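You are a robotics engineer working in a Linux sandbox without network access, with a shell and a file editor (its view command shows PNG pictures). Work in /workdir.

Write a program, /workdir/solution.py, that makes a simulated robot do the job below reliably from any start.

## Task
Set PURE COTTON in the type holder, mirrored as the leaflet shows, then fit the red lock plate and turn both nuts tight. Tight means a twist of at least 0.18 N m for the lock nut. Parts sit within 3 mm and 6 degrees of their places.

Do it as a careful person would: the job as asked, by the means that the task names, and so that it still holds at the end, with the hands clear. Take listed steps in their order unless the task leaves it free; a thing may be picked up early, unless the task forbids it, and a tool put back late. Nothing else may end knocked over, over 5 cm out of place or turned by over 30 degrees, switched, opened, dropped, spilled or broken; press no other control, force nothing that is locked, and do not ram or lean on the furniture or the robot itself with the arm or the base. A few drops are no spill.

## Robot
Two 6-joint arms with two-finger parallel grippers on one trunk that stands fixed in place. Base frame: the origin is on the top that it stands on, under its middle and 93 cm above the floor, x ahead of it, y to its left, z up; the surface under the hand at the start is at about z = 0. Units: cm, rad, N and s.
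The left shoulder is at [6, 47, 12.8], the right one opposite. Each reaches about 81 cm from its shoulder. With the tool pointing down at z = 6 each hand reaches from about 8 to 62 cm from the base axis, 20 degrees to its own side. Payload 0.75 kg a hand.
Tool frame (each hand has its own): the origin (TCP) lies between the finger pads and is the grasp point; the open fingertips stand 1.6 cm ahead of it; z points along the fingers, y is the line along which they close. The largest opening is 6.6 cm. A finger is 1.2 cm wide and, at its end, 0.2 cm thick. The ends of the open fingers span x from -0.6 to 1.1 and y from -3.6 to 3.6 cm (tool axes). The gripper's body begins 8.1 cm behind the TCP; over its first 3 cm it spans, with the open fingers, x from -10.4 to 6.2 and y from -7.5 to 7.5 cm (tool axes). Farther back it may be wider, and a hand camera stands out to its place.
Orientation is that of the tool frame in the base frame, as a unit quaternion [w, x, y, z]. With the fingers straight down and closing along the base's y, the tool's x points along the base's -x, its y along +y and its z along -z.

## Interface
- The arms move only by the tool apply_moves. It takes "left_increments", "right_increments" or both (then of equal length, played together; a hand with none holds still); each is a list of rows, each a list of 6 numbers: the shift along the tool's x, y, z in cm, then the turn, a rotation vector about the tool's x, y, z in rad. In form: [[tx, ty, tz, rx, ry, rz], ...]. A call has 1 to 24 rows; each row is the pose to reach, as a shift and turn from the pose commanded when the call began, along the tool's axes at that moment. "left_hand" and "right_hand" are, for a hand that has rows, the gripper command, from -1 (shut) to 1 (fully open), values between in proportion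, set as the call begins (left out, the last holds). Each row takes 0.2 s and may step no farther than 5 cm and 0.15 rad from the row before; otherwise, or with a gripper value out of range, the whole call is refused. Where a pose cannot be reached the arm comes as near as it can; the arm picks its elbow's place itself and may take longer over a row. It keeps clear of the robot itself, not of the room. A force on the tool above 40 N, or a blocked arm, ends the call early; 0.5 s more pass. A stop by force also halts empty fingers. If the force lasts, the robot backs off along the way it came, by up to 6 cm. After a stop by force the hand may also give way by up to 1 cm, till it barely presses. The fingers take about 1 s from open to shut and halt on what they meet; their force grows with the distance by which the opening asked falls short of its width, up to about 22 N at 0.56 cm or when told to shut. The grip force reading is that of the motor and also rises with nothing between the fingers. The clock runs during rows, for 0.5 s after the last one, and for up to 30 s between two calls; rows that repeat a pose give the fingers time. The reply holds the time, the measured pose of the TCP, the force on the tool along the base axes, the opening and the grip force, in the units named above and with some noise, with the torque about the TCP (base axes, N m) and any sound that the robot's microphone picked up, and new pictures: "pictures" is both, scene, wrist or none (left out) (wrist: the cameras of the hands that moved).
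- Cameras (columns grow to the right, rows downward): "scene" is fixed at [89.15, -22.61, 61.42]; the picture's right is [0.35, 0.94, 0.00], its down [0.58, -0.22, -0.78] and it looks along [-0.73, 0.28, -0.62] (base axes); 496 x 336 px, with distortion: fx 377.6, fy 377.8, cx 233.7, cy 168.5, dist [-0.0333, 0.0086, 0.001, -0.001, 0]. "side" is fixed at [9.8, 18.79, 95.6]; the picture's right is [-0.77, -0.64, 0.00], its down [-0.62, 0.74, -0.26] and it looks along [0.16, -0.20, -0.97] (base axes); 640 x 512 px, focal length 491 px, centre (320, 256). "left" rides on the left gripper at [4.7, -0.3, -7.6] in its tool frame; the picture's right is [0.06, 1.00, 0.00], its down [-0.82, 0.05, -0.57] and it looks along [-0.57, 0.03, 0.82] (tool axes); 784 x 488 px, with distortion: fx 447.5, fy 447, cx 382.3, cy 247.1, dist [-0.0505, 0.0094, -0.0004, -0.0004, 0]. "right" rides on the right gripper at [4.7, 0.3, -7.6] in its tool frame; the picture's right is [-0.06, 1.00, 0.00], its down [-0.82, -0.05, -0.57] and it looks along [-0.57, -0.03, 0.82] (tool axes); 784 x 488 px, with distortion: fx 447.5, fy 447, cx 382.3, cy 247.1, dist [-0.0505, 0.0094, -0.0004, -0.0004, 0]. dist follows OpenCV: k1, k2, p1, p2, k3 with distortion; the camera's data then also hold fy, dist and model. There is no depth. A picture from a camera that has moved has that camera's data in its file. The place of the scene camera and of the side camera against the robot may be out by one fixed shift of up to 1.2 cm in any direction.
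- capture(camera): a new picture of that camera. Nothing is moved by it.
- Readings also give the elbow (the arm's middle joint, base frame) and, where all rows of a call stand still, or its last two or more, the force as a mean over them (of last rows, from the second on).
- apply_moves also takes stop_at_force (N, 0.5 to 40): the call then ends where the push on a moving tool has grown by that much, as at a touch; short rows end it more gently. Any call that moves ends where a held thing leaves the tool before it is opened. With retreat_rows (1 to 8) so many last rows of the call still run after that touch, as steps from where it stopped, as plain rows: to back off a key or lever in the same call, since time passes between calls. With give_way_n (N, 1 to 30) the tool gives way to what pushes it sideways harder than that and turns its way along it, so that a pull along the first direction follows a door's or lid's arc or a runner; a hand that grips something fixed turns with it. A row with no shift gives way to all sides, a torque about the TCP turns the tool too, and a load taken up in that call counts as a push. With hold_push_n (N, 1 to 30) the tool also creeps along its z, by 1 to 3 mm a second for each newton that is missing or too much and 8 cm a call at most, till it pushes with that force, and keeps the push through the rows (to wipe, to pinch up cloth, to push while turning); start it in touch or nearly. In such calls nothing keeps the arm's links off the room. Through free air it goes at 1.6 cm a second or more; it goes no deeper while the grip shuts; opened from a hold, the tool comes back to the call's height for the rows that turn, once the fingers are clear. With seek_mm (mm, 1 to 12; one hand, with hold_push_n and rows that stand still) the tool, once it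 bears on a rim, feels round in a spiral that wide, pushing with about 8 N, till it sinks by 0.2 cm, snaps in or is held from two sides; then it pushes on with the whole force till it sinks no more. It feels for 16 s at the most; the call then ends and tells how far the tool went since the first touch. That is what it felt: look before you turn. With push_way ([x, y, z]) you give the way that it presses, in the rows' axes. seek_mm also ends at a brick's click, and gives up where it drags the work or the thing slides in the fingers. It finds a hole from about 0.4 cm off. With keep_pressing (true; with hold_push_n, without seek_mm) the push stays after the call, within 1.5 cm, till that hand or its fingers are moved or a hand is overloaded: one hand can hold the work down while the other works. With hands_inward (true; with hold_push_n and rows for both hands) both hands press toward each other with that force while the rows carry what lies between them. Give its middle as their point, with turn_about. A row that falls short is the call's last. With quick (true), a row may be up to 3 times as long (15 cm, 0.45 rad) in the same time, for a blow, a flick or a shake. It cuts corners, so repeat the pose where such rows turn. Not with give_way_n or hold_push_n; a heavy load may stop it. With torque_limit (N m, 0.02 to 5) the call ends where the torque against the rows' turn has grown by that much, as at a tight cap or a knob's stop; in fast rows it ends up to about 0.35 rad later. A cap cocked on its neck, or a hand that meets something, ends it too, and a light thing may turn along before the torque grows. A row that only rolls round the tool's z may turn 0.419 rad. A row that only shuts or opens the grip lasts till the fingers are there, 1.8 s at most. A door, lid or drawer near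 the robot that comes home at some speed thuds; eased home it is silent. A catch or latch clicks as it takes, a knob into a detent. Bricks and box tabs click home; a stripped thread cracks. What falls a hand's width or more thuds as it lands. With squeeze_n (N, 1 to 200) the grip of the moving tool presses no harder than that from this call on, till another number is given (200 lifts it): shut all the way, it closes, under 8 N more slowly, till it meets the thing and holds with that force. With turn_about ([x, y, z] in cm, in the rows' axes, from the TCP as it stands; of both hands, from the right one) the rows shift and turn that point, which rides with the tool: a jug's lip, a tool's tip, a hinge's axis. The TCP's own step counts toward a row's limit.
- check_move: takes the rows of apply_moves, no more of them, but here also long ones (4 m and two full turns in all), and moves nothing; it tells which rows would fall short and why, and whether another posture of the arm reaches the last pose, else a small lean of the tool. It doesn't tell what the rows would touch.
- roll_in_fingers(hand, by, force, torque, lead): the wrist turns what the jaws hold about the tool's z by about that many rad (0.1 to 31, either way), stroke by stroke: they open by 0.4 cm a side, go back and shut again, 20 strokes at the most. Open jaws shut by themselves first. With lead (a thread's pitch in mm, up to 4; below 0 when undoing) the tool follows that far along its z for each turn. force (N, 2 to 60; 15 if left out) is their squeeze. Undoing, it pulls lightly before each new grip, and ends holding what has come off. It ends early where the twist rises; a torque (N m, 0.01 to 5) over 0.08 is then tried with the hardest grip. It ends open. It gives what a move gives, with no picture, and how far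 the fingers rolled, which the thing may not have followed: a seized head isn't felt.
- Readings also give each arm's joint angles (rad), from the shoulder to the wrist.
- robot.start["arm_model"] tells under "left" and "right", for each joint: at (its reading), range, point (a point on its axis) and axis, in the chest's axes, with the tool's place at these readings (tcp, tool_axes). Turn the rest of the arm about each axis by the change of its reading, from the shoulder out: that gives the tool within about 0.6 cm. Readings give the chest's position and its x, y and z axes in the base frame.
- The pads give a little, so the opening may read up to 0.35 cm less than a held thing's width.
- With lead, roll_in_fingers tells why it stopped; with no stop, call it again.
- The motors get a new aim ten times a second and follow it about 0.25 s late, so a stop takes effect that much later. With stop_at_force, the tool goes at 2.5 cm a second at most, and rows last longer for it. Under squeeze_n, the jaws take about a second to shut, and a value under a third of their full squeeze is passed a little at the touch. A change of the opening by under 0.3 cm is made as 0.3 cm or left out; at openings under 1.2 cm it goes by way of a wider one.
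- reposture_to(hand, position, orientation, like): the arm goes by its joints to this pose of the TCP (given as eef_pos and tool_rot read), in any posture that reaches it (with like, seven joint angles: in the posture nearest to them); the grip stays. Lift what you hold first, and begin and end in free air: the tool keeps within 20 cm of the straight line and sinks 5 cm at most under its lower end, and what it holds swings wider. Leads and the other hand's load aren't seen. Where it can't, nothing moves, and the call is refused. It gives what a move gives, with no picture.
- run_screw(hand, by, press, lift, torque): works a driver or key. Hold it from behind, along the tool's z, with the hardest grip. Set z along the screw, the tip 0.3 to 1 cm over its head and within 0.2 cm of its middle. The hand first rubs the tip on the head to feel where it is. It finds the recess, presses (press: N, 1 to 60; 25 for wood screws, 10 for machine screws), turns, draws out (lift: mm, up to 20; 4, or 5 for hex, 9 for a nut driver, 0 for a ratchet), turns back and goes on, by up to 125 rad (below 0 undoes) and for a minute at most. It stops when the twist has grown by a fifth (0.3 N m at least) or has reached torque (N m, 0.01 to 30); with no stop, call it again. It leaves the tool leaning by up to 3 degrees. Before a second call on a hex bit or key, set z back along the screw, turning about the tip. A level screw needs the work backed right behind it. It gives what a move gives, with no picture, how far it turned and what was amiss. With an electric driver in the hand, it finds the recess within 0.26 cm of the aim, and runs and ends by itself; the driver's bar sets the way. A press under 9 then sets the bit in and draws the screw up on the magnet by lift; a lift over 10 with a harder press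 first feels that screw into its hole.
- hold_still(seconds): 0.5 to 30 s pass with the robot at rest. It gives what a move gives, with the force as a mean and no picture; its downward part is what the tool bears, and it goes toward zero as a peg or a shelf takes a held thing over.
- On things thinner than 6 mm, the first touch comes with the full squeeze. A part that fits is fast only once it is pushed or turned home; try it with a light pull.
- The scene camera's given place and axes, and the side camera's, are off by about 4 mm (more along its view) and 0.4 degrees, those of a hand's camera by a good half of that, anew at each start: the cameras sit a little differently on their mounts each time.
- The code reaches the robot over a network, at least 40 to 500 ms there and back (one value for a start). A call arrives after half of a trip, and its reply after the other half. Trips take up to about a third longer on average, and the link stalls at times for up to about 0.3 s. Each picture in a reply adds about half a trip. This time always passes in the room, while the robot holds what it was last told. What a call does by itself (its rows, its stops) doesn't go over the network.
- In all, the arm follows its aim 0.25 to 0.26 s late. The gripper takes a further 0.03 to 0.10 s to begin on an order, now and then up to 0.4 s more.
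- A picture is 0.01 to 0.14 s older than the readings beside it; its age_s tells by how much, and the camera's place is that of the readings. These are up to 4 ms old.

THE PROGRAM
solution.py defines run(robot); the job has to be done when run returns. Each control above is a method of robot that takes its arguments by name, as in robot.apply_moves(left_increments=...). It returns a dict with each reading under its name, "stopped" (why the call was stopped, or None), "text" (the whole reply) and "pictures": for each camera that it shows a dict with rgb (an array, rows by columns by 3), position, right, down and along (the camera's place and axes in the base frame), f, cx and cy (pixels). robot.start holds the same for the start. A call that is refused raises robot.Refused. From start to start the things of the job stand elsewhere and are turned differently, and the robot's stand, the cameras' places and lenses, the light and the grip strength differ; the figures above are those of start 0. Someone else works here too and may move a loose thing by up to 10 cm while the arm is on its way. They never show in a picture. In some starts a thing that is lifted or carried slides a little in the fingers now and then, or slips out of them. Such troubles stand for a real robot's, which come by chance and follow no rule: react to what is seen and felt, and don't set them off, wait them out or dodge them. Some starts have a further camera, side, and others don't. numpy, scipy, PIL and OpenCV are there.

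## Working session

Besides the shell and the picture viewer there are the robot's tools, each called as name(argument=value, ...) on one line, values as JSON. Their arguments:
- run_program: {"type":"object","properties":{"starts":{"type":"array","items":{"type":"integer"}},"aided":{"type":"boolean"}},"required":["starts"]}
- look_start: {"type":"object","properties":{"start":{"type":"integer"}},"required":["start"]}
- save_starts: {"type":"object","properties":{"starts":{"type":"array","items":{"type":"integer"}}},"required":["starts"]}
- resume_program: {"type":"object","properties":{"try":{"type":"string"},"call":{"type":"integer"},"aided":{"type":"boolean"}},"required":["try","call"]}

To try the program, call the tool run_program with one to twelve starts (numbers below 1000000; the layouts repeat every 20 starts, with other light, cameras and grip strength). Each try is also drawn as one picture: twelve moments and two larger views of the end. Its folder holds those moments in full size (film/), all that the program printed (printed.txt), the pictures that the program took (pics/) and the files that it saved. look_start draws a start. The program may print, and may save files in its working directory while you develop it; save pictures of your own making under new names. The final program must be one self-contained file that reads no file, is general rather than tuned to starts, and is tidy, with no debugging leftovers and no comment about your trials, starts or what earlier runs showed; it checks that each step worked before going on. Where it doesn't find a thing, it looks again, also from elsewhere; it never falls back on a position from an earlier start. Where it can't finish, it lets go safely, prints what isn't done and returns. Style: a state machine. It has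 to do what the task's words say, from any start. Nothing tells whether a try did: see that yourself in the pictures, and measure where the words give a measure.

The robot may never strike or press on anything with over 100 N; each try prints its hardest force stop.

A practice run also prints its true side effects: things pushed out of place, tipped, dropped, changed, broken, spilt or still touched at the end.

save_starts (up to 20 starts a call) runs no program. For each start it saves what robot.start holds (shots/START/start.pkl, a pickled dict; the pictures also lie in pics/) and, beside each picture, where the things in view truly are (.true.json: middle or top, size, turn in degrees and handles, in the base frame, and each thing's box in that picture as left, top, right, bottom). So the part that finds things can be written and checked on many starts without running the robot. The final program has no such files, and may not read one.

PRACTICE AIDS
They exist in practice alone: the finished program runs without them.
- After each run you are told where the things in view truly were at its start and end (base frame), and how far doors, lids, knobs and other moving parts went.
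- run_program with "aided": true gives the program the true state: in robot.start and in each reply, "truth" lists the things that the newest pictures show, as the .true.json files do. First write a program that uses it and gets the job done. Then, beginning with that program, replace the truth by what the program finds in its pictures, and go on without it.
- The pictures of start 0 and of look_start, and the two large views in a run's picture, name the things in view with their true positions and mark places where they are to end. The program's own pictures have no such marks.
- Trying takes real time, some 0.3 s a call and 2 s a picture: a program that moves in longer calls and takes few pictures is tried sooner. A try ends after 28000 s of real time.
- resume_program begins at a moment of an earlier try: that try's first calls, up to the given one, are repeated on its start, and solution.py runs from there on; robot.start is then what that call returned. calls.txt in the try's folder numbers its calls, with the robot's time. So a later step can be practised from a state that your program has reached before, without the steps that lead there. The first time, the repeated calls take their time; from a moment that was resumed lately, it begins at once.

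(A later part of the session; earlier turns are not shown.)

```bash
cd /workdir; cat src/a_geom.py src/b_shapes.py src/c_vision.py
```

```text
"""Set PURE COTTON in the type holder, fit the lock plate and tighten both nuts.

Lengths are in cm and angles in rad. A pose is a 4x4 matrix. The arms' readings are corrected by a
model that is fitted to pictures of the holder; every grasp and every fit is guided by the hand's camera.
"""
import itertools

import cv2
import numpy as np
from scipy.spatial.transform import Rotation

X, Y, Z = np.eye(3)
DEG = np.pi / 180


# ---------------------------------------------------------------- geometry

def rot(vector):
    return cv2.Rodrigues(np.asarray(vector, float))[0]


def rotvec(matrix):
    return Rotation.from_matrix(matrix).as_rotvec()


def pose(rotation=np.eye(3), position=(0, 0, 0)):
    out = np.eye(4)
    out[:3, :3] = rotation
    out[:3, 3] = position
    return out


def shift(x, y, z):
    return pose(position=(x, y, z))


def flat_pose(x, y, z, yaw):
    return pose(rot(Z * yaw), (x, y, z))


def inv(T):
    return pose(T[:3, :3].T, -T[:3, :3].T @ T[:3, 3])


def apply(T, points):
    return np.asarray(points, float) @ T[:3, :3].T + T[:3, 3]


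def twist_to_pose(twist):
    return pose(rot(twist[3:]), twist[:3])


def pose_to_twist(T):
    return np.r_[T[:3, 3], rotvec(T[:3, :3])]


def yaw_of(T):
    return np.arctan2(T[1, 0], T[0, 0])


def tilt_of(T):
    return np.arccos(np.clip(T[2, 2], -1, 1))


def unit(vector):
    return vector / (np.linalg.norm(vector, axis=-1, keepdims=True) + 1e-12)


def norm(vector):
    return np.linalg.norm(vector, axis=-1)


def wrap(angle, period=2 * np.pi):
    return (angle + period / 2) % period - period / 2


def turn_between(a, b):
    """The shortest rotation that takes direction a to direction b."""
    axis = np.cross(a, b)
    return rot(unit(axis) * np.arctan2(norm(axis), np.dot(a, b)))


def corners(low, high):
    return np.array(list(itertools.product(*zip(low, high))), float)


def box_distance(points, low, high):
    """Signed distance of points from an axis-aligned box."""
    d = np.maximum(np.asarray(low) - points, points - np.asarray(high))
    return norm(np.maximum(d, 0)) + np.minimum(d.max(-1), 0)


# ---------------------------------------------------------------- the parts and the hand

class Shape:
    """Edge points with their directions, solid boxes that hide them, and upright round posts."""

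    def __init__(self, lines=(), boxes=(), rings=(), posts=(), cover=None, spacing=0.25):
        self.boxes, self.posts = list(boxes), list(posts)
        self.cover = self.boxes if cover is None else cover
        points, tangents = [np.zeros((0, 3))], [np.zeros((0, 3))]
        for a, b in lines:
            a, b = np.array(a, float), np.array(b, float)
            count = max(1, int(round(norm(b - a) / spacing)))
            points.append(a + np.outer((np.arange(count) + 0.7) / (count + 0.4), b - a))
            tangents.append(np.tile(unit(b - a), (count, 1)))
        for centre, radius, count in rings:
            angles = np.arange(count) * 2 * np.pi / count
            points.append(centre + radius * np.c_[np.cos(angles), np.sin(angles), 0 * angles])
            tangents.append(np.c_[-np.sin(angles), np.cos(angles), 0 * angles])
        self.points, self.tangents = np.vstack(points), np.vstack(tangents)

    def outline(self, eye):
        points, tangents = [self.points], [self.tangents]
        for x, y, radius, low, high in self.posts:
            to_eye = (eye - (x, y, 0)) * (1, 1, 0)
            if norm(to_eye) > 1.3 * radius:
                angle = np.arccos(radius / norm(to_eye))
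                for side in (-1, 1):
                    foot = (x, y, 0) + rot(Z * side * angle) @ unit(to_eye) * radius
                    points.append(foot + np.outer(np.linspace(low, high, 6), Z))
                    tangents.append(np.tile(Z, (6, 1)))
        return np.vstack(points), np.vstack(tangents)


def box_lines(low, high):
    points = corners(low, high)
    return [(a, b) for a, b in itertools.combinations(points, 2) if (a != b).sum() == 1]


def holder_shape(length=8.9, width=4.63, floor=0.91, rail=1.82, wall=1.79, wall_x=-8.04, rail_end=3.29, outer=4.52,
                 inner=3.45, divider=1.07, stud_x=7.2, stud_y=2.83, stud_radius=0.29):
    lines = [((length, -width, z), (length, width, z)) for z in (0, floor)]
    lines += [((-length, -width, z), (-length, width, z)) for z in (0, wall)]
    lines += [((rail_end, -divider, z), (rail_end, divider, z)) for z in (floor, rail)]
    boxes = [((-length, -width, 0), (length, width, floor)), ((-length, -width, 0), (wall_x, width, wall)),
             ((wall_x, -divider, 0), (rail_end, divider, rail)),
             ((wall_x, inner, 0), (rail_end, outer, rail)), ((wall_x, -outer, 0), (rail_end, -inner, rail))]
    for s in (1, -1):
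        lines += [((-length, s * width, 0), (length, s * width, 0)), ((rail_end, s * width, floor), (length, s * width, floor)),
                  ((wall_x, s * outer, rail), (rail_end, s * outer, rail)), ((-length, s * width, wall), (wall_x, s * width, wall)),
                  ((length, s * width, 0), (length, s * width, floor)), ((-length, s * width, 0), (-length, s * width, wall))]
        lines += [((wall_x, s * y, z), (rail_end, s * y, z)) for y in (inner, divider) for z in (floor, rail)]
        lines += [((rail_end, s * y, floor), (rail_end, s * y, rail)) for y in (inner, divider)]
        lines += [((rail_end, s * inner, z), (rail_end, s * outer, z)) for z in (floor, rail)]
        lines += [((wall_x, s * divider, z), (wall_x, s * inner, z)) for z in (floor, wall)]
    return Shape(lines, boxes, posts=[(stud_x, s * stud_y, stud_radius, floor + 0.5, 2.85) for s in (1, -1)], spacing=0.35)


MAT_TOP = 1.12
HOLDER = holder_shape()


# In the tool frame. A finger's y is counted outward from its pad.
TIP = np.array([0.3, 0, 1.62])
CAMERA_MOUNT = {'left': twist_to_pose([4.7, -0.3, -7.6, -0.4902, -0.4608, 1.4595]),
                'right': twist_to_pose([4.7, 0.3, -7.6, -0.4685, -0.4977, 1.5744])}
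FINGER_EDGES = np.array([[(0.88, 0.31, 1.38), (1.42, 1.43, -1.3)], [(0.55, 0, 1.63), (-0.05, 0, 1.57)],
                         [(-0.34, 0.04, 1.05), (-2.12, 0.52, -4)]])
FINGER_SOLIDS = [np.array([(0.85, 0, 1.65), (0.85, 0.25, 1.6), (-0.22, 0, 1.6), (1.88, 2.35, -3.5), (1.9, 0.25, -3.5),
                           (-2.3, 0.55, -4.6), (-2.3, 3, -4.6), (1.5, 0.4, -5.5)]),
                 corners((0, 0.7, -6), (2.2, 3.7, -4.05))]


def on_fingers(points, gap):
    """Points of one finger as they stand on both at this opening."""
    return [(np.asarray(points) + (0, gap / 2, 0)) * (1, side, 1) for side in (1, -1)]


# ---------------------------------------------------------------- pictures and edge fitting

class View:
    """One undistorted picture. `pose` is the camera's (axes: right, down, along) in the base frame."""

    def __init__(self, picture):
        self.K = np.array([[picture['f'], 0, picture['cx']], [0, picture.get('fy', picture['f']), picture['cy']], [0, 0, 1.]])
        self.focal = np.array([self.K[0, 0], self.K[1, 1]])
        self.rgb = cv2.undistort(np.ascontiguousarray(picture['rgb']), self.K, np.array(picture.get('dist', np.zeros(5)), float))
        self.size = np.array(self.rgb.shape[1::-1])
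        u, _, vt = np.linalg.svd(np.c_[picture['right'], picture['down'], picture['along']])
        self.pose = pose(u @ vt, picture['position'])
        self.tone = np.sqrt(self.rgb.astype(np.float32) + 12)
        self.clear = np.zeros(self.rgb.shape[:2], np.uint8)
        self.clear[4:-4, 4:-4] = 1
        self._strength = None

    def pixels(self, in_camera):
        return in_camera[..., :2] / np.maximum(in_camera[..., 2:], 0.3) * self.focal + self.K[:2, 2]

    def project(self, points):
        return self.pixels(apply(inv(self.pose), points))

    def on_plane(self, pixels, z):
        rays = (np.atleast_2d(pixels) - self.K[:2, 2]) / self.focal
        rays = np.c_[rays, np.ones(len(rays))] @ self.pose[:3, :3].T
        return self.pose[:3, 3] + rays * ((z - self.pose[2, 3]) / np.minimum(rays[:, 2:], -1e-3))

    def sample(self, image, pixels):
        grid = np.asarray(pixels, np.float32).reshape(-1, pixels.shape[-2], 2)
        out = cv2.remap(image, grid, None, cv2.INTER_LINEAR, borderMode=cv2.BORDER_REPLICATE)
        return out.reshape(pixels.shape[:-1] + image.shape[2:])

    def sees(self, pixels):
        at = np.clip(np.round(pixels), 0, self.size - 1).astype(int)
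        return self.clear[at[..., 1], at[..., 0]] > 0

    def hide(self, in_camera, margin=4):
        hull = cv2.convexHull(np.clip(self.pixels(in_camera), -5000, 5000).astype(np.int32))
        cv2.fillConvexPoly(self.clear, hull, 0)
        cv2.polylines(self.clear, [hull], True, 0, 2 * margin)

    def edge_maps(self):
        """Half-size maps of how much like an edge each spot is, for eight directions of the edge's normal."""
        if self._strength is None:
            small = cv2.pyrDown(self.tone)
            gx, gy = cv2.Sobel(small, cv2.CV_32F, 1, 0) / 8, cv2.Sobel(small, cv2.CV_32F, 0, 1) / 8
            maps = []
            for angle in np.arange(8) * np.pi / 8:
                c, s = np.float32(np.cos(angle)), np.float32(np.sin(angle))
                g = np.maximum(norm(gx * c + gy * s) - 0.7 * norm(gy * c - gx * s), 0)
                maps.append(cv2.GaussianBlur(cv2.dilate(g / (g + 0.35), np.ones((2, 2))), (0, 0), 1.2))
            self._strength = np.array(maps)
        return self._strength

    def find_edges(self, pixels, normals, reach):
        """Offset along each normal to the likeliest edge within reach, and that edge's strength."""
        steps = np.arange(-reach - 1.5, reach + 1.51, 0.5)
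        line = pixels[:, None] + steps[:, None] * normals[:, None]
        side = np.c_[-normals[:, 1], normals[:, 0]][:, None]
        profile = sum(self.sample(self.tone, line + k * side) for k in (-1.5, 0, 1.5)) / 3
        slope = norm(profile[:, 4:] - profile[:, :-4])
        steps = steps[3:-3]
        before, here, after = slope[:, :-2], slope[:, 1:-1], slope[:, 2:]
        peaks = here * ((here >= after) & (here > before))
        best = (np.sqrt(peaks) * np.exp(-0.5 * (steps / (0.8 * reach)) ** 2)).argmax(1)
        at = np.arange(len(best)), best
        fine = 0.25 * (before[at] - after[at]) / np.minimum(before[at] - 2 * here[at] + after[at], -1e-6)
        return steps[best] + np.clip(fine, -0.5, 0.5), peaks[at]


class Body:
    """A shape at a pose, with how far (shift and turn along its own axes) a fit may move it.

    The pose is in the base frame, or in the camera's frame if the body is held.
    """

    def __init__(self, shape, T, spread=None, held=False):
        self.shape, self.pose, self.held = shape, T.copy(), held
        self.spread = np.maximum(np.zeros(6) if spread is None else spread, 1e-5)
        self.score, self.count, self.error = 0., 0, np.zeros(6)

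    def in_camera(self, camera):
        return self.pose if self.held else inv(camera) @ self.pose


def blocked(eye, points, boxes):
    rays = points - eye
    rays = np.where(abs(rays) < 1e-9, 1e-9, rays)
    out = np.zeros(len(points), bool)
    for low, high in boxes:
        a, b = (np.add(low, 0.015) - eye) / rays, (np.subtract(high, 0.015) - eye) / rays
        out |= np.maximum(np.minimum(a, b).max(1), 0) < np.minimum(np.maximum(a, b).min(1), 1)
    return out


def visible_edges(view, camera, body, others):
    """The body's edge points that the camera can see: own coordinates, pixels and picture normals."""
    T = body.in_camera(camera)
    eye = inv(T)[:3, 3]
    points, tangents = body.shape.outline(eye)
    seen = apply(T, points)
    pixels = view.pixels(seen)
    along = view.pixels(seen + 0.01 * tangents @ T[:3, :3].T) - pixels
    good = (seen[:, 2] > 2) & view.sees(pixels) & (norm(along) * seen[:, 2] > 0.002 * view.focal[0])
    good &= ~blocked(eye, points, body.shape.boxes)
    for other in others:
        if other is not body and good.any():
            back = inv(other.in_camera(camera))
            good[good] = ~blocked(back[:3, 3], apply(back, seen[good]), other.shape.cover)
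    along = unit(along[good])
    return points[good], pixels[good], np.c_[along[:, 1], -along[:, 0]]


def fit(view, bodies, camera_spread=None, reaches=(6, 4, 3, 2), camera=None, cover=()):
    """Move the bodies and the camera so that the model's edges lie on the picture's.

    Sets each body's pose, score (share of its edges found) and error; returns the camera's pose and
    the information matrix of that pose which the picture gave.
    """
    camera = view.pose if camera is None else camera
    spreads = [np.full(6, 1e-5) if camera_spread is None else camera_spread] + [b.spread for b in bodies]
    prior = np.diag(np.concatenate(spreads) ** -2.)
    moved = np.zeros(len(prior))
    info = np.zeros_like(prior)
    everything = list(bodies) + list(cover)
    for reach in reaches:
        matches = []
        for body in bodies:
            points, pixels, normals = visible_edges(view, camera, body, everything)
            body.count = len(points)
            offset, strength = view.find_edges(pixels, normals, reach) if len(points) else (np.zeros(0), np.zeros(0))
            weight = np.clip((strength - 0.2) / 0.5, 0, 1)
            matches.append((points, pixels + offset[:, None] * normals, normals, weight))
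        for _ in range(3):
            info[:] = 0
            pull = np.zeros(len(prior))
            for k, (body, (points, targets, normals, weight)) in enumerate(zip(bodies, matches)):
                T = body.in_camera(camera)
                seen = apply(T, points)
                miss = ((view.pixels(seen) - targets) * normals).sum(1)
                slope = normals * view.focal / seen[:, 2:]
                slope = np.c_[slope, -(slope * seen[:, :2]).sum(1) / seen[:, 2]]
                own = slope @ T[:3, :3]
                J = np.c_[-slope, -np.cross(seen, slope), own, np.cross(points, own)]
                if body.held:
                    J[:, :6] = 0
                scale = max(0.6, reach / 4)
                w = weight / (1 + (miss / scale) ** 2) / (3 * scale) ** 2
                at = np.r_[:6, 6 * k + 6:6 * k + 12]
                info[np.ix_(at, at)] += J.T @ (J * w[:, None])
                pull[at] += J.T @ (w * miss)
                body.score = float((weight * np.exp(-0.5 * (miss / 1.1) ** 2)).sum() / max(len(points), 8))
            step = -np.linalg.solve(info + prior, pull + prior @ moved)
            moved += step
            camera = camera @ twist_to_pose(step[:6])
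            for k, body in enumerate(bodies):
                body.pose = body.pose @ twist_to_pose(step[6 * k + 6:6 * k + 12])
    covariance = np.linalg.inv(info + prior)
    for k, body in enumerate(bodies):
        body.error = np.sqrt(np.diag(covariance))[6 * k + 6:6 * k + 12]
    return camera, np.linalg.inv(covariance[:6, :6]) - prior[:6, :6]


def best_shifts(view, pixels, normals, reach, rolls=(0,), keep=3):
    """The rolls (about the picture's centre) and shifts that put most of these edge points on edges."""
    maps = view.edge_maps()
    steps = np.arange(-(reach // 3), reach // 3 + 1) * 3.
    grid = np.stack(np.meshgrid(steps, steps), -1).reshape(-1, 2)
    found = []
    for roll in rolls:
        turn = rot(Z * roll)[:2, :2]
        bins = np.round((np.arctan2(normals[:, 1], normals[:, 0]) + roll) / (np.pi / 8)).astype(int) % 8
        moved = (pixels - view.K[:2, 2]) @ turn.T + view.K[:2, 2] + grid[:, None]
        at = np.clip(np.round(moved / 2), 0, np.array(maps.shape[:0:-1]) - 1).astype(int)
        score = np.where(view.sees(moved), maps[bins, at[..., 1], at[..., 0]], 0.15).mean(1)
        table = score.reshape(len(steps), -1).astype(np.float32)
        for i in np.flatnonzero(table == cv2.dilate(table, np.ones((3, 3)))):
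            found.append((score[i], roll, grid[i]))
    return sorted(found, key=lambda f: -f[0])[:keep]


def camera_guesses(view, bodies, reach, rolls=(0,), keep=3, cover=()):
    """Camera poses, turned a little from the view's, under which the bodies' edges meet the picture's."""
    edges = [visible_edges(view, view.pose, body, list(bodies) + list(cover)) for body in bodies]
    pixels, normals = np.vstack([e[1] for e in edges]), np.vstack([e[2] for e in edges])
    if len(pixels) < 8:
        return [view.pose]
    every = max(1, len(pixels) // 200)
    middle = pixels.mean(0) - view.K[:2, 2]
    out = []
    for _, roll, by in best_shifts(view, pixels[::every], normals[::every], reach, rolls, keep):
        rolled = rot(Z * roll)[:2, :2] @ middle
        turn = turn_between(unit(np.r_[rolled / view.focal, 1]), unit(np.r_[(rolled + by) / view.focal, 1]))
        out.append(view.pose @ pose((turn @ rot(Z * roll)).T))
    return out
```

```bash
cd /workdir; cat src/e_arm.py; cat dev/lib.py dev/base.py dev/sheet.py dev/crop.py
```

```text
# ---------------------------------------------------------------- the arms

def turns(axis, angles):
    """Rotations about one of the coordinate axes, for an array of angles."""
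    angles = np.asarray(angles, float)
    out = np.zeros(angles.shape + (3, 3))
    i, j = (axis + 1) % 3, (axis + 2) % 3
    out[..., axis, axis] = 1
    out[..., i, i] = out[..., j, j] = np.cos(angles)
    out[..., j, i] = np.sin(angles)
    out[..., i, j] = -out[..., j, i]
    return out


class Kinematics:
    """Closed-form kinematics of one arm; the left arm is the mirror image of the right."""
    JOINTS = [0, 1, 3, 4, 5, 6]
    TOOL_AXES = np.array([[0, 0, 1.], [0, 1, 0], [-1, 0, 0]])

    def __init__(self, side, start):
        model = start['arm_model'][side]
        points = np.array(model['point'])
        self.mirror = np.diag([1, -1 if side == 'left' else 1, 1, 1.])
        self.shoulder = points[1] + start['chest position']
        upper = points[3] - points[1]
        self.upper, self.fore, self.hand = norm(upper), norm(points[5] - points[3]), norm(model['tcp'] - points[5])
        reach = turns(2, model['at'][0]).T @ self.mirror[:3, :3] @ upper
        self.crank = np.arctan2(reach[0], reach[2]) - model['at'][1]
        self.limits = np.array(model['range'])[self.JOINTS]

    def forward(self, q):
        upper = turns(2, q[0]) @ turns(1, q[1] + self.crank)
        fore = turns(2, q[0]) @ turns(1, q[1] + q[2] - np.pi / 2)
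        tool = fore @ turns(0, q[3]) @ turns(1, q[4]) @ turns(0, q[5]) @ self.TOOL_AXES
        place = upper[:, 2] * self.upper + fore[:, 0] * self.fore + tool[:, 2] * self.hand
        return shift(*self.shoulder) @ self.mirror @ pose(tool, place) @ self.mirror

    def inverse(self, T):
        """Joint angles for one pose or an array of poses, and by how much the arm is short of stretched."""
        T = self.mirror @ shift(*-self.shoulder) @ T @ self.mirror
        wrist = T[..., :3, 3] - self.hand * T[..., :3, 2]
        swing, distance = np.arctan2(wrist[..., 1], wrist[..., 0]), norm(wrist)
        bend = np.arccos(np.clip((distance ** 2 - self.upper ** 2 - self.fore ** 2) / (2 * self.upper * self.fore), -1, 1))
        lift = (np.arctan2(norm(wrist[..., :2]), wrist[..., 2]) - self.crank
                - np.arctan2(self.fore * np.sin(bend), self.upper + self.fore * np.cos(bend)))
        fore = turns(2, swing) @ turns(1, lift + bend + self.crank - np.pi / 2)
        M = np.swapaxes(fore, -1, -2) @ T[..., :3, :3] @ self.TOOL_AXES.T
        q = np.stack([swing, lift, bend + self.crank, np.arctan2(M[..., 1, 0], -M[..., 2, 0]),
                      np.arccos(np.clip(M[..., 0, 0], -1, 1)), np.arctan2(M[..., 0, 1], M[..., 0, 2])], -1)
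        return q, self.upper + self.fore - distance


class Calibration:
    """Kalman filter over each arm's joint offsets and camera mount, and the holder's place on the mat."""
    PER_ARM = np.array([0.012, 0.015, 0.02, 0.05, 0.05, 0.05, 0.25, 0.25, 0.25, 0.005, 0.005, 0.005])
    PLAY = np.array([0.08, 0.08, 0.09, 0.007, 0.007, 0.005])

    def __init__(self):
        self.mean = np.zeros(27)
        self.covariance = np.diag(np.r_[self.PER_ARM, self.PER_ARM, 3, 3, 0.2] ** 2)

    def holder(self, mean=None):
        x, y, yaw = (self.mean if mean is None else mean)[24:]
        return flat_pose(x, y, MAT_TOP, yaw)

    def put_holder(self, T, spread):
        self.mean[24:] = T[0, 3], T[1, 3], yaw_of(T)
        self.covariance[24:] = self.covariance[:, 24:] = 0
        self.loosen_holder(spread)

    def loosen_holder(self, spread):
        self.covariance[24:, 24:] += np.diag(np.array([spread, spread, spread / 10]) ** 2)

    def linearise(self, predict):
        """A predicted pose, and how it changes (along its own axes) with the filter's state."""
        base = predict(self.mean)
        back = inv(base)
        J = np.zeros((6, len(self.mean)))
        for k in range(len(self.mean)):
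            D = (back @ predict(self.mean + 1e-5 * (np.arange(len(self.mean)) == k))) / 1e-5
            J[:, k] = D[0, 3], D[1, 3], D[2, 3], D[2, 1], D[0, 2], D[1, 0]
        return base, J

    def spread(self, predict):
        J = self.linearise(predict)[1]
        return np.sqrt(np.diag(J @ self.covariance @ J.T) + self.PLAY ** 2)

    def update(self, predict, measured, info, play, gate=40):
        """Take in a measured pose unless it is too far from the predicted one."""
        noise = np.linalg.inv(info + np.diag([0.1] * 3 + [10] * 3)) + np.diag(np.square(play))
        before = self.mean.copy()
        for _ in range(2):
            predicted, J = self.linearise(predict)
            miss = pose_to_twist(inv(predicted) @ measured) + J @ (self.mean - before)
            total = J @ self.covariance @ J.T + noise
            if miss @ np.linalg.solve(total, miss) > gate:
                self.mean = before
                return False
            gain = self.covariance @ J.T @ np.linalg.inv(total)
            self.mean = before + gain @ miss
        self.covariance = self.covariance - gain @ total @ gain.T
        return True


class Arm:
    """One arm. Poses given to and returned by it are true ones, as far as the calibration knows."""
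    FULL_GAP = 6.6

    def __init__(self, side, link, calibration):
        self.side, self.link, self.calibration = side, link, calibration
        self.kinematics = Kinematics(side, link.reading)
        self.first = 0 if side == 'left' else 12
        self.command = self.read_pose()
        self.opening = self.gap
        self.load = None

    def read(self, name):
        return self.link.reading[f'{self.side}_{name}']

    def read_pose(self):
        w, x, y, z = self.read('tool_rot')
        return pose(Rotation.from_quat([x, y, z, w]).as_matrix(), self.read('eef_pos'))

    def read_joints(self):
        return np.array(self.read('joint angles'))[Kinematics.JOINTS]

    @property
    def gap(self):
        return self.read('finger_gap')

    def mount(self, mean=None):
        mean = self.calibration.mean if mean is None else mean
        return CAMERA_MOUNT[self.side] @ twist_to_pose(mean[self.first + 6:self.first + 12])

    def tool_model(self):
        """The tool's present true pose as a function of the calibration's state."""
        q = self.read_joints()
        rest = inv(self.kinematics.forward(q)) @ self.read_pose()
        return lambda mean: self.kinematics.forward(q + mean[self.first:self.first + 6]) @ rest

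    @property
    def tool(self):
        return self.tool_model()(self.calibration.mean)

    def joints_for(self, T):
        q, slack = self.kinematics.inverse(T)
        return q - self.calibration.mean[self.first:self.first + 6], slack

    def as_read(self, T):
        return self.kinematics.forward(self.joints_for(T)[0])

    def can_reach(self, T, slack=1.2):
        q, left = self.joints_for(T)
        low, high = self.kinematics.limits.T
        return (left > slack) & (q > low + 0.13).all(-1) & (q < high - 0.13).all(-1) & (q[..., 4] > 0.3) & (abs(q[..., 3]) < 1.7)

    def path(self, a, b, step):
        """Poses from a to b: the tool goes straight and rolls the way that its last joint allows."""
        roll = self.kinematics.inverse(a)[0][5], self.kinematics.inverse(b)[0][5]
        tip = rotvec(turn_between(a[:3, 2], b[:3, 2]))

        def at(t):
            T = pose(rot(tip * t) @ a[:3, :3], a[:3, 3] + t * (b[:3, 3] - a[:3, 3]))
            by = wrap(roll[0] + t * (roll[1] - roll[0]) - self.kinematics.inverse(T)[0][5])
            return T @ pose(rot(Z * by * self.kinematics.mirror[1, 1]))

        count = 1
        while True:
            poses = [at(t) for t in np.linspace(0, 1, count + 1)]
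            steps = np.array([pose_to_twist(inv(u) @ v) for u, v in zip(poses, poses[1:])])
            over = max(norm(steps[:, :3]).max() / step, norm(steps[:, 3:]).max() / 0.14, abs(roll[1] - roll[0]) / count / 0.2)
            if over <= 1 or count > 90:
                return poses[1:]
            count = max(count + 1, int(np.ceil(count * over)))

    def play(self, poses, opening=None, **options):
        """Send commanded poses (as read) in as few calls as possible; returns the last reply."""
        if opening is not None:
            self.opening = opening
            options[f'{self.side}_hand'] = float(np.clip(2 * opening / self.FULL_GAP - 1, -1, 1))
        for first in range(0, len(poses), 20):
            batch = poses[first:first + 20]
            options[f'{self.side}_increments'] = [pose_to_twist(inv(self.command) @ T).tolist() for T in batch]
            reply = self.link.call('apply_moves', **options)
            if reply['stopped'] or 'out of reach' in reply['text']:
                self.command = self.read_pose()
                break
            self.command = batch[-1]
        return reply

    def move(self, *targets, step=4., settle=1, **options):
        poses = [self.command]
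        for target in targets:
            poses += self.path(poses[-1], self.as_read(target), step)
        return self.play(poses[1:] + poses[-1:] * settle, **options)

    def nudge(self, target, step=0.5, settle=1, **options):
        """Move the command by as much as the tool is off the target."""
        here, there = self.read_pose(), self.as_read(target)
        goal = pose(there[:3, :3] @ here[:3, :3].T @ self.command[:3, :3], self.command[:3, 3] + there[:3, 3] - here[:3, 3])
        return self.play(self.path(self.command, goal, step) + [goal] * settle, **options)

    def look(self):
        """A picture from the hand's camera, with its calibrated pose and the fingers masked out."""
        view = View(self.link.robot.capture(camera=self.side)['pictures'][self.side])
        tool, view.side = self.tool_model(), self.side
        view.camera_model = lambda mean: tool(mean) @ self.mount(mean)
        view.pose = view.camera_model(self.calibration.mean)
        self.hide_fingers(view)
        return view

    def hide_fingers(self, view):
        for solid in FINGER_SOLIDS:
            for points in on_fingers(solid, self.gap):
                view.hide(apply(inv(self.mount()), points))

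    def calibrate_mount(self, picture):
        """Find where the camera sits from the outline of the open fingers."""
        view = View(picture)
        fingers = Body(Shape([line for lines in on_fingers(FINGER_EDGES, self.gap) for line in lines], spacing=0.15), np.eye(4))
        spread = self.calibration.PER_ARM[6:]
        best = 0, None, None
        for offset in np.vstack([np.zeros(3), corners((-0.22,) * 3, (0.22,) * 3)]):
            mount, info = fit(view, [fingers], spread, (20, 12, 7, 4, 2), self.mount() @ shift(*offset))
            if fingers.score > best[0]:
                best = fingers.score, mount, info
        return best[0] > 0.7 and self.calibration.update(self.mount, best[1], best[2], [0.02, 0.02, 0.03, 0.002, 0.002, 0.002])


class Link:
    """The robot and its newest readings."""

    def __init__(self, robot):
        self.robot, self.reading = robot, robot.start

    def call(self, name, **arguments):
        self.reading = getattr(self.robot, name)(**arguments)
        return self.reading


import glob,pickle,sys,time
exec(''.join(open(f).read() for f in sorted(glob.glob('/workdir/src/*.py'))))
np.set_printoptions(precision=2,suppress=True,linewidth=170)
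def load(s): return pickle.load(open(f'/workdir/shots/{s}/start.pkl','rb'))
def views(run):
    L=pickle.load(open(f'/workdir/runs/{run}/log.pkl','rb'))
    for tag,c,r in L:
        for h,p in r.get('pictures',{}).items():
            v=View(p); v.tag=tag; v.cmd=c; v.r=r; v.h=h; yield v
def draw(v,cam,bodies,im=None,col=(0,0,255),sc=1):
    if im is None: im=cv2.resize(v.rgb[:,:,::-1],None,fx=sc,fy=sc,interpolation=cv2.INTER_CUBIC)
    for b in bodies:
        for p in visible_edges(v,cam,b,bodies)[1]:
            p=(p+.5)*sc-.5; cv2.circle(im,(int(p[0]*16),int(p[1]*16)),16,col,-1,cv2.LINE_AA,4)
    return im
def sheet(ims,cols,out='a',sc=1):
    ims=[cv2.resize(i,None,fx=sc,fy=sc,interpolation=cv2.INTER_AREA) for i in ims]
    H=max(i.shape[0] for i in ims);W=max(i.shape[1] for i in ims)
    ims=[cv2.copyMakeBorder(i,0,H-i.shape[0],0,W-i.shape[1],0) for i in ims]
    while len(ims)%cols: ims.append(ims[0]*0)
    cv2.imwrite(f'/workdir/view/{out}.png',np.vstack([np.hstack(ims[i:i+cols]) for i in range(0,len(ims),cols)]))
def label(im,t,at=(4,14)):
    im=np.ascontiguousarray(im); cv2.putText(im,str(t),at,0,.5,(0,255,255),1); return im
import numpy as np, cv2, pickle, os, sys, time
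from scipy.spatial.transform import Rotation as Rot
np.set_printoptions(precision=2,suppress=True,linewidth=160)
def qR(q): return Rot.from_quat([q[1],q[2],q[3],q[0]]).as_matrix()
def rv(v): return Rot.from_rotvec(v).as_matrix()
def lg(R): return Rot.from_matrix(R).as_rotvec()
DOWN=np.diag([-1.,1,-1])
def Rz(a): return rv([0,0,a])
def tool(yaw=0,pitch=0,roll=0): return Rz(np.radians(yaw))@DOWN@rv([0,np.radians(pitch),0])@rv([np.radians(roll),0,0])
class X:
    def __init__(s,robot):
        s.r=robot; s.last=robot.start; s.log=[]
        s.cmd={h:s.meas(h) for h in('left','right')}
    def meas(s,h): return np.array(s.last[h+'_eef_pos']),qR(s.last[h+'_tool_rot'])
    def rec(s,r,tag=''):
        s.last=r; s.log.append((tag,{h:(c[0].copy(),c[1].copy()) for h,c in s.cmd.items()},r)); return r
    def go(s,h,p,R=None,step=3.,astep=.13,hold=1,tag='',**kw):
        p0,R0=s.cmd[h]; p=np.array(p,float); R=R0 if R is None else R
        d=R0.T@(p-p0); w=lg(R0.T@R)
        n=int(max(1,np.ceil(np.linalg.norm(d)/step),np.ceil(np.linalg.norm(w)/astep)))
        if n+hold>24:
            s.go(h,(p+p0)/2,R0@rv(w/2),step,astep,0,**{k:v for k,v in kw.items() if k!='pictures'}); return s.go(h,p,R,step,astep,hold,tag,**kw)
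        rows=[list(np.r_[d,w]*min(1,(i+1)/n)) for i in range(n+hold)]
        if 'grip' in kw: kw[h+'_hand']=kw.pop('grip')
        r=s.r.apply_moves(**{h+'_increments':rows},**kw)
        s.cmd[h]=(p,R)
        s.rec(r,tag)
        pm,Rm=s.meas(h)
        print(tag,h,'t',r['time'],'cmd',p,'err',pm-p,np.degrees(lg(Rm@R.T)),'F',r[h+'_contact_force'],'gap',r[h+'_finger_gap'],r[h+'_grip_force'],r['stopped'])
        return r
    def save(s,name='log.pkl'): pickle.dump(s.log,open(name,'wb'))

CT=np.array([[0,0,1.],[0,1,0],[-1,0,0]])
MIR=np.diag([1.,-1,1])
def Ry(a): return rv([0,a,0])
def Rx(a): return rv([a,0,0])
L1=np.hypot(6,30); A1=np.arctan2(6,30); L2=30.; L3=19.97; SH=np.array([6,-47,12.8])
def fk(h,q):
    q1,q2,_,q4,q5,q6,q7=q
    Ra=Rz(q1)@Ry(q2); el=SH+Ra@[6,0,30]
    Rb=Ra@Ry(q4-np.pi/2); w=el+Rb@[L2,0,0]
    R=Rb@Rx(q5)@Ry(q6)@Rx(q7)@CT; p=w+R[:,2]*L3
    return (MIR@p,MIR@R@MIR) if h=='left' else (p,R)
def ik(h,p,R):
    p=np.array(p,float)
    if h=='left': p,R=MIR@p,MIR@R@MIR
    w=p-L3*R[:,2]-SH; q1=np.arctan2(w[1],w[0]); r=np.hypot(w[0],w[1]); d=np.hypot(r,w[2])
    if d>L1+L2: return None,d
    b=np.arccos((d*d-L1*L1-L2*L2)/(2*L1*L2))
    q2=np.arctan2(r,w[2])-np.arctan2(L2*np.sin(b),L1+L2*np.cos(b))-A1; q4=b+A1
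    M=(Rz(q1)@Ry(q2+q4-np.pi/2)).T@R@CT.T
    q6=np.arccos(M[0,0]); q5=np.arctan2(M[1,0],-M[2,0]); q7=np.arctan2(M[0,1],M[0,2])
    return np.array([q1,q2,0,q4,q5,q6,q7]),d
def goq(x,h,q,hold=2,tag='',speed=1.,quiet=False,**kw):
    p0,R0=x.cmd[h]; q0,_=ik(h,p0,R0); q=np.array(q,float)
    P=[fk(h,q0+(q-q0)*t) for t in np.linspace(0,1,41)]
    c=sum(max(np.linalg.norm(a[0]-b[0])/3,np.linalg.norm(lg(a[1].T@b[1]))/.12) for a,b in zip(P,P[1:]))/speed
    n=int(max(1,np.ceil(c)))
    if n+hold>24:
        goq(x,h,(q+q0)/2,0,speed=speed,quiet=True,**{k:v for k,v in kw.items() if k!='pictures'}); return goq(x,h,q,hold,tag,speed,quiet,**kw)
    rows=[]
    for i in range(n+hold):
        p,R=fk(h,q0+(q-q0)*min(1,(i+1)/n)); rows.append(list(np.r_[R0.T@(p-p0),lg(R0.T@R)]))
    if 'grip' in kw: kw[h+'_hand']=kw.pop('grip')
    r=x.r.apply_moves(**{h+'_increments':rows},**kw); x.cmd[h]=(p,R); x.rec(r,tag)
    if not quiet: print(tag,h,r['time'],p,'lag',((q-r[h+'_joint angles'])*1000).round(),r[h+'_contact_force'],r['stopped'],'SHORT' if 'short' in r['text'] else '')
    return r
import cv2,sys,glob,os,numpy as np
# sheet.py out cols scale files...
out=sys.argv[1]; cols=int(sys.argv[2]); sc=float(sys.argv[3]); fs=sys.argv[4:]
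ims=[]
for f in fs:
    im=cv2.imread(f); im=cv2.resize(im,None,fx=sc,fy=sc,interpolation=cv2.INTER_AREA if sc<1 else cv2.INTER_CUBIC)
    cv2.putText(im,os.path.basename(f)[:-4],(4,14),0,.5,(0,255,255),1); ims.append(im)
H=max(i.shape[0] for i in ims);W=max(i.shape[1] for i in ims)
ims=[cv2.copyMakeBorder(i,0,H-i.shape[0],0,W-i.shape[1],0) for i in ims]
while len(ims)%cols: ims.append(ims[0]*0)
cv2.imwrite(out,np.vstack([np.hstack(ims[i:i+cols]) for i in range(0,len(ims),cols)]))
import cv2,sys,numpy as np
# crop.py out scale file x0 y0 x1 y1 [file ...]
out=sys.argv[1]; sc=float(sys.argv[2]); a=sys.argv[3:]; ims=[]
for i in range(0,len(a),5):
    im=cv2.imread(a[i]); x0,y0,x1,y1=map(int,a[i+1:i+5])
    c=cv2.resize(im[y0:y1,x0:x1],None,fx=sc,fy=sc,interpolation=cv2.INTER_CUBIC)
    st=20 if sc>=3 else 50
    for x in range((x0//st+1)*st,x1,st): cv2.putText(c,str(x),(int((x-x0+.5)*sc)+2,10),0,.35,(0,255,255),1); cv2.line(c,(int((x-x0+.5)*sc),0),(int((x-x0+.5)*sc),6),(0,255,255))
    for y in range((y0//st+1)*st,y1,st): cv2.putText(c,str(y),(8,int((y-y0+.5)*sc)+3),0,.35,(0,255,255),1); cv2.line(c,(0,int((y-y0+.5)*sc)),(6,int((y-y0+.5)*sc)),(0,255,255))
    ims.append(c)
H=max(i.shape[0] for i in ims)
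cv2.imwrite(out,np.hstack([cv2.copyMakeBorder(i,0,H-i.shape[0],0,4,0) for i in ims]))
```

View /workdir/start0/pics/000_scene.png

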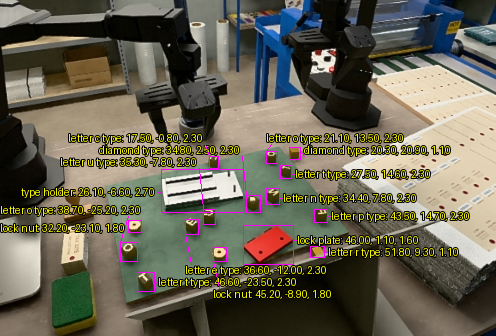

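View /workdir/start0/pics/000_right.png

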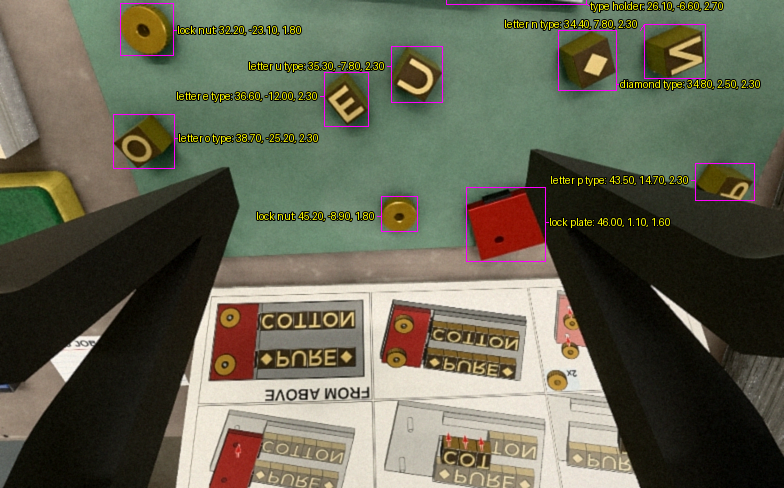

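```bash
cd /workdir; ls shots/7/pics; cat shots/7/pics/*side.true.json | head -c 3500; echo; cat solution.py; cat dev/summ.py
```

```text
000_left.json
000_left.png
000_left.true.json
000_right.json
000_right.png
000_right.true.json
000_scene.json
000_scene.png
000_scene.true.json
000_side.json
000_side.png
000_side.true.json
{"time_s": 0.0, "things": [{"name": "type holder", "centre": [29.0, -4.4, 2.7], "size": [17.8, 9.2, 3.1], "yaw": -90.0, "tilt": 0, "foot_top_z": [1.1, 4.2], "box": [264, 224, 373, 317]}, {"name": "diamond type", "centre": [18.1, 0.7, 2.3], "size": [2.1, 2.2, 2.3], "yaw": 166.0, "tilt": 0, "foot_top_z": [1.1, 3.4], "box": [250, 290, 268, 309]}, {"name": "letter e type", "centre": [30.3, -30.0, 0.8], "size": [1.6, 2.2, 2.3], "yaw": -83.0, "tilt": 90, "foot_top_z": [0.0, 1.6], "box": [434, 334, 452, 353]}, {"name": "letter r type", "centre": [13.6, 17.1, 0.9], "size": [1.8, 2.2, 2.3], "yaw": 83.0, "tilt": 90, "foot_top_z": [0.0, 1.8], "box": [166, 264, 182, 280]}, {"name": "letter u type", "centre": [41.0, -19.4, 2.3], "size": [2.0, 2.2, 2.3], "yaw": 55.0, "tilt": 0, "foot_top_z": [1.1, 3.4], "box": [415, 255, 427, 270]}, {"name": "letter p type", "centre": [19.9, 16.3, 2.3], "size": [1.7, 2.2, 2.3], "yaw": 117.0, "tilt": 0, "foot_top_z": [1.1, 3.4], "box": [191, 238, 205, 254]}, {"name": "diamond type", "centre": [35.0, -16.7, 2.3], "size": [2.1, 2.2, 2.3], "yaw": 113.0, "tilt": 0, "foot_top_z": [1.1, 3.4], "box": [386, 270, 401, 288]}, {"name": "letter n type", "centre": [20.6, -15.7, 2.3], "size": [1.9, 2.2, 2.3], "yaw": -108.0, "tilt": 0, "foot_top_z": [1.1, 3.4], "box": [336, 331, 353, 350]}, {"name": "letter o type", "centre": [40.2, -13.9, 2.3], "size": [2.0, 2.2, 2.3], "yaw": 57.0, "tilt": 0, "foot_top_z": [1.1, 3.4], "box": [387, 242, 403, 258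]}, {"name": "letter t type", "centre": [39.9, -27.3, 2.3], "size": [1.7, 2.2, 2.3], "yaw": 23.0, "tilt": 0, "foot_top_z": [1.1, 3.4]}, {"name": "letter t type", "centre": [47.9, 12.3, 2.3], "size": [1.7, 2.2, 2.3], "yaw": 34.0, "tilt": 0, "foot_top_z": [1.1, 3.4], "box": [298, 145, 310, 159]}, {"name": "letter o type", "centre": [18.8, 11.2, 2.3], "size": [2.0, 2.2, 2.3], "yaw": 68.0, "tilt": 0, "foot_top_z": [1.1, 3.4], "box": [207, 256, 225, 275]}, {"name": "letter c type", "centre": [39.3, 15.1, 2.3], "size": [1.8, 2.2, 2.3], "yaw": -36.0, "tilt": 0, "foot_top_z": [1.1, 3.4], "box": [260, 167, 273, 184]}, {"name": "lock plate", "centre": [27.8, 12.2, 1.6], "size": [5.2, 9.0, 0.9], "yaw": -175.0, "tilt": 0, "foot_top_z": [1.1, 2.0], "box": [215, 207, 269, 250]}, {"name": "lock nut", "centre": [37.6, -7.8, 1.8], "size": [2.5, 2.5, 1.3], "yaw": -172.0, "tilt": 0, "foot_top_z": [1.1, 2.4], "box": [353, 236, 367, 250]}, {"name": "lock nut", "centre": [47.2, -3.4, 1.8], "size": [2.5, 2.5, 1.3], "yaw": -30.0, "tilt": 0, "foot_top_z": [1.1, 2.4]}]}
import sys,os
sys.path.insert(0,'/workdir/dev')
from base import *
def run(robot):
    x=X(robot); rng=np.random.default_rng(0)
    Hc=np.array([t for t in robot.start['truth'] if 'holder' in t['name']][0]['centre'])
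    def view(h):
        while 1:
            yaw=rng.uniform(-180,180); R=rv(np.r_[rng.normal(0,.25,2),0])@tool(yaw,10)
            cam=np.array([4.7,0,-7.6]); al=rv([0,0.25,0])@np.array([-0.57,0,0.82])
            p=Hc+[rng.normal(0,1),rng.normal(0,2),0]-R@(cam+al*rng.uniform(15,24))
            q,d=ik(h,p,R)
            body=np.array([[a,b,-8.1] for a in(-10.4,6.2) for b in(-7.5,7.5)])@R.T+p
            if q is not None and d<59.5 and p[2]>8.5 and abs(q[6])<2.9 and abs(q[4])<1 and .5<q[5]<2.1 and body[:,2].min()>9: return q
    for h,o,sg in(('right','left',1),('left','right',-1)):
        goq(x,o,ik(o,[24,sg*30,20],tool(0))[0])
        qs=sorted([view(h) for i in range(30)],key=lambda q:q[6]+rng.normal(0,.7))
        for q in qs: goq(x,h,q,pictures='wrist',tag='cal')
        p=Hc+[0,0,8]; R=tool(0,10); q=ik(h,p,R)[0]; goq(x,h,q,pictures='wrist',tag='cal')
        for j in (0,1,3,4,5,6):
            for d in [4]*5+[-4]*10+[4]*5:
                q=q.copy(); q[j]+=d*1e-3; goq(x,h,q,hold=0,tag=f'step{j}')
        goq(x,h,ik(h,[49,-sg*9,15],tool(0,-30))[0])
        for g in(1,.5,0,-.33,-.6,-1):
            goq(x,h,ik(h,[49,-sg*9,15],tool(0,-30))[0],hold=4,grip=g,pictures='wrist',tag='fing')
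        goq(x,h,ik(h,[36,-sg*12,20],tool(0))[0],grip=1)
    x.save()
import json,glob,pickle
for s in range(20):
    d=pickle.load(open(f'shots/{s}/start.pkl','rb'))
    print('== start',s,list(d['pictures']),d['left_eef_pos'],d['right_eef_pos'], d['chest position'])
    t=json.load(open(f'shots/{s}/pics/000_scene.true.json'))
    for th in t['things']:
        print('   ',th['name'].ljust(15),th['centre'],th['size'],th['yaw'],th['tilt'],th['foot_top_z'],{k:v for k,v in th.items() if k not in('name','centre','size','yaw','tilt','foot_top_z','box')})
```

```bash
cd /workdir; python3 dev/sheet.py view/a.png 3 1.0 shots/{6,9,13,4,3,7}/pics/000_scene.png; python3 dev/crop.py view/b.png 2 shots/6/pics/000_side.png 120 40 520 420 shots/13/pics/000_side.png 120 40 520 420
```

```text
(no output)
```

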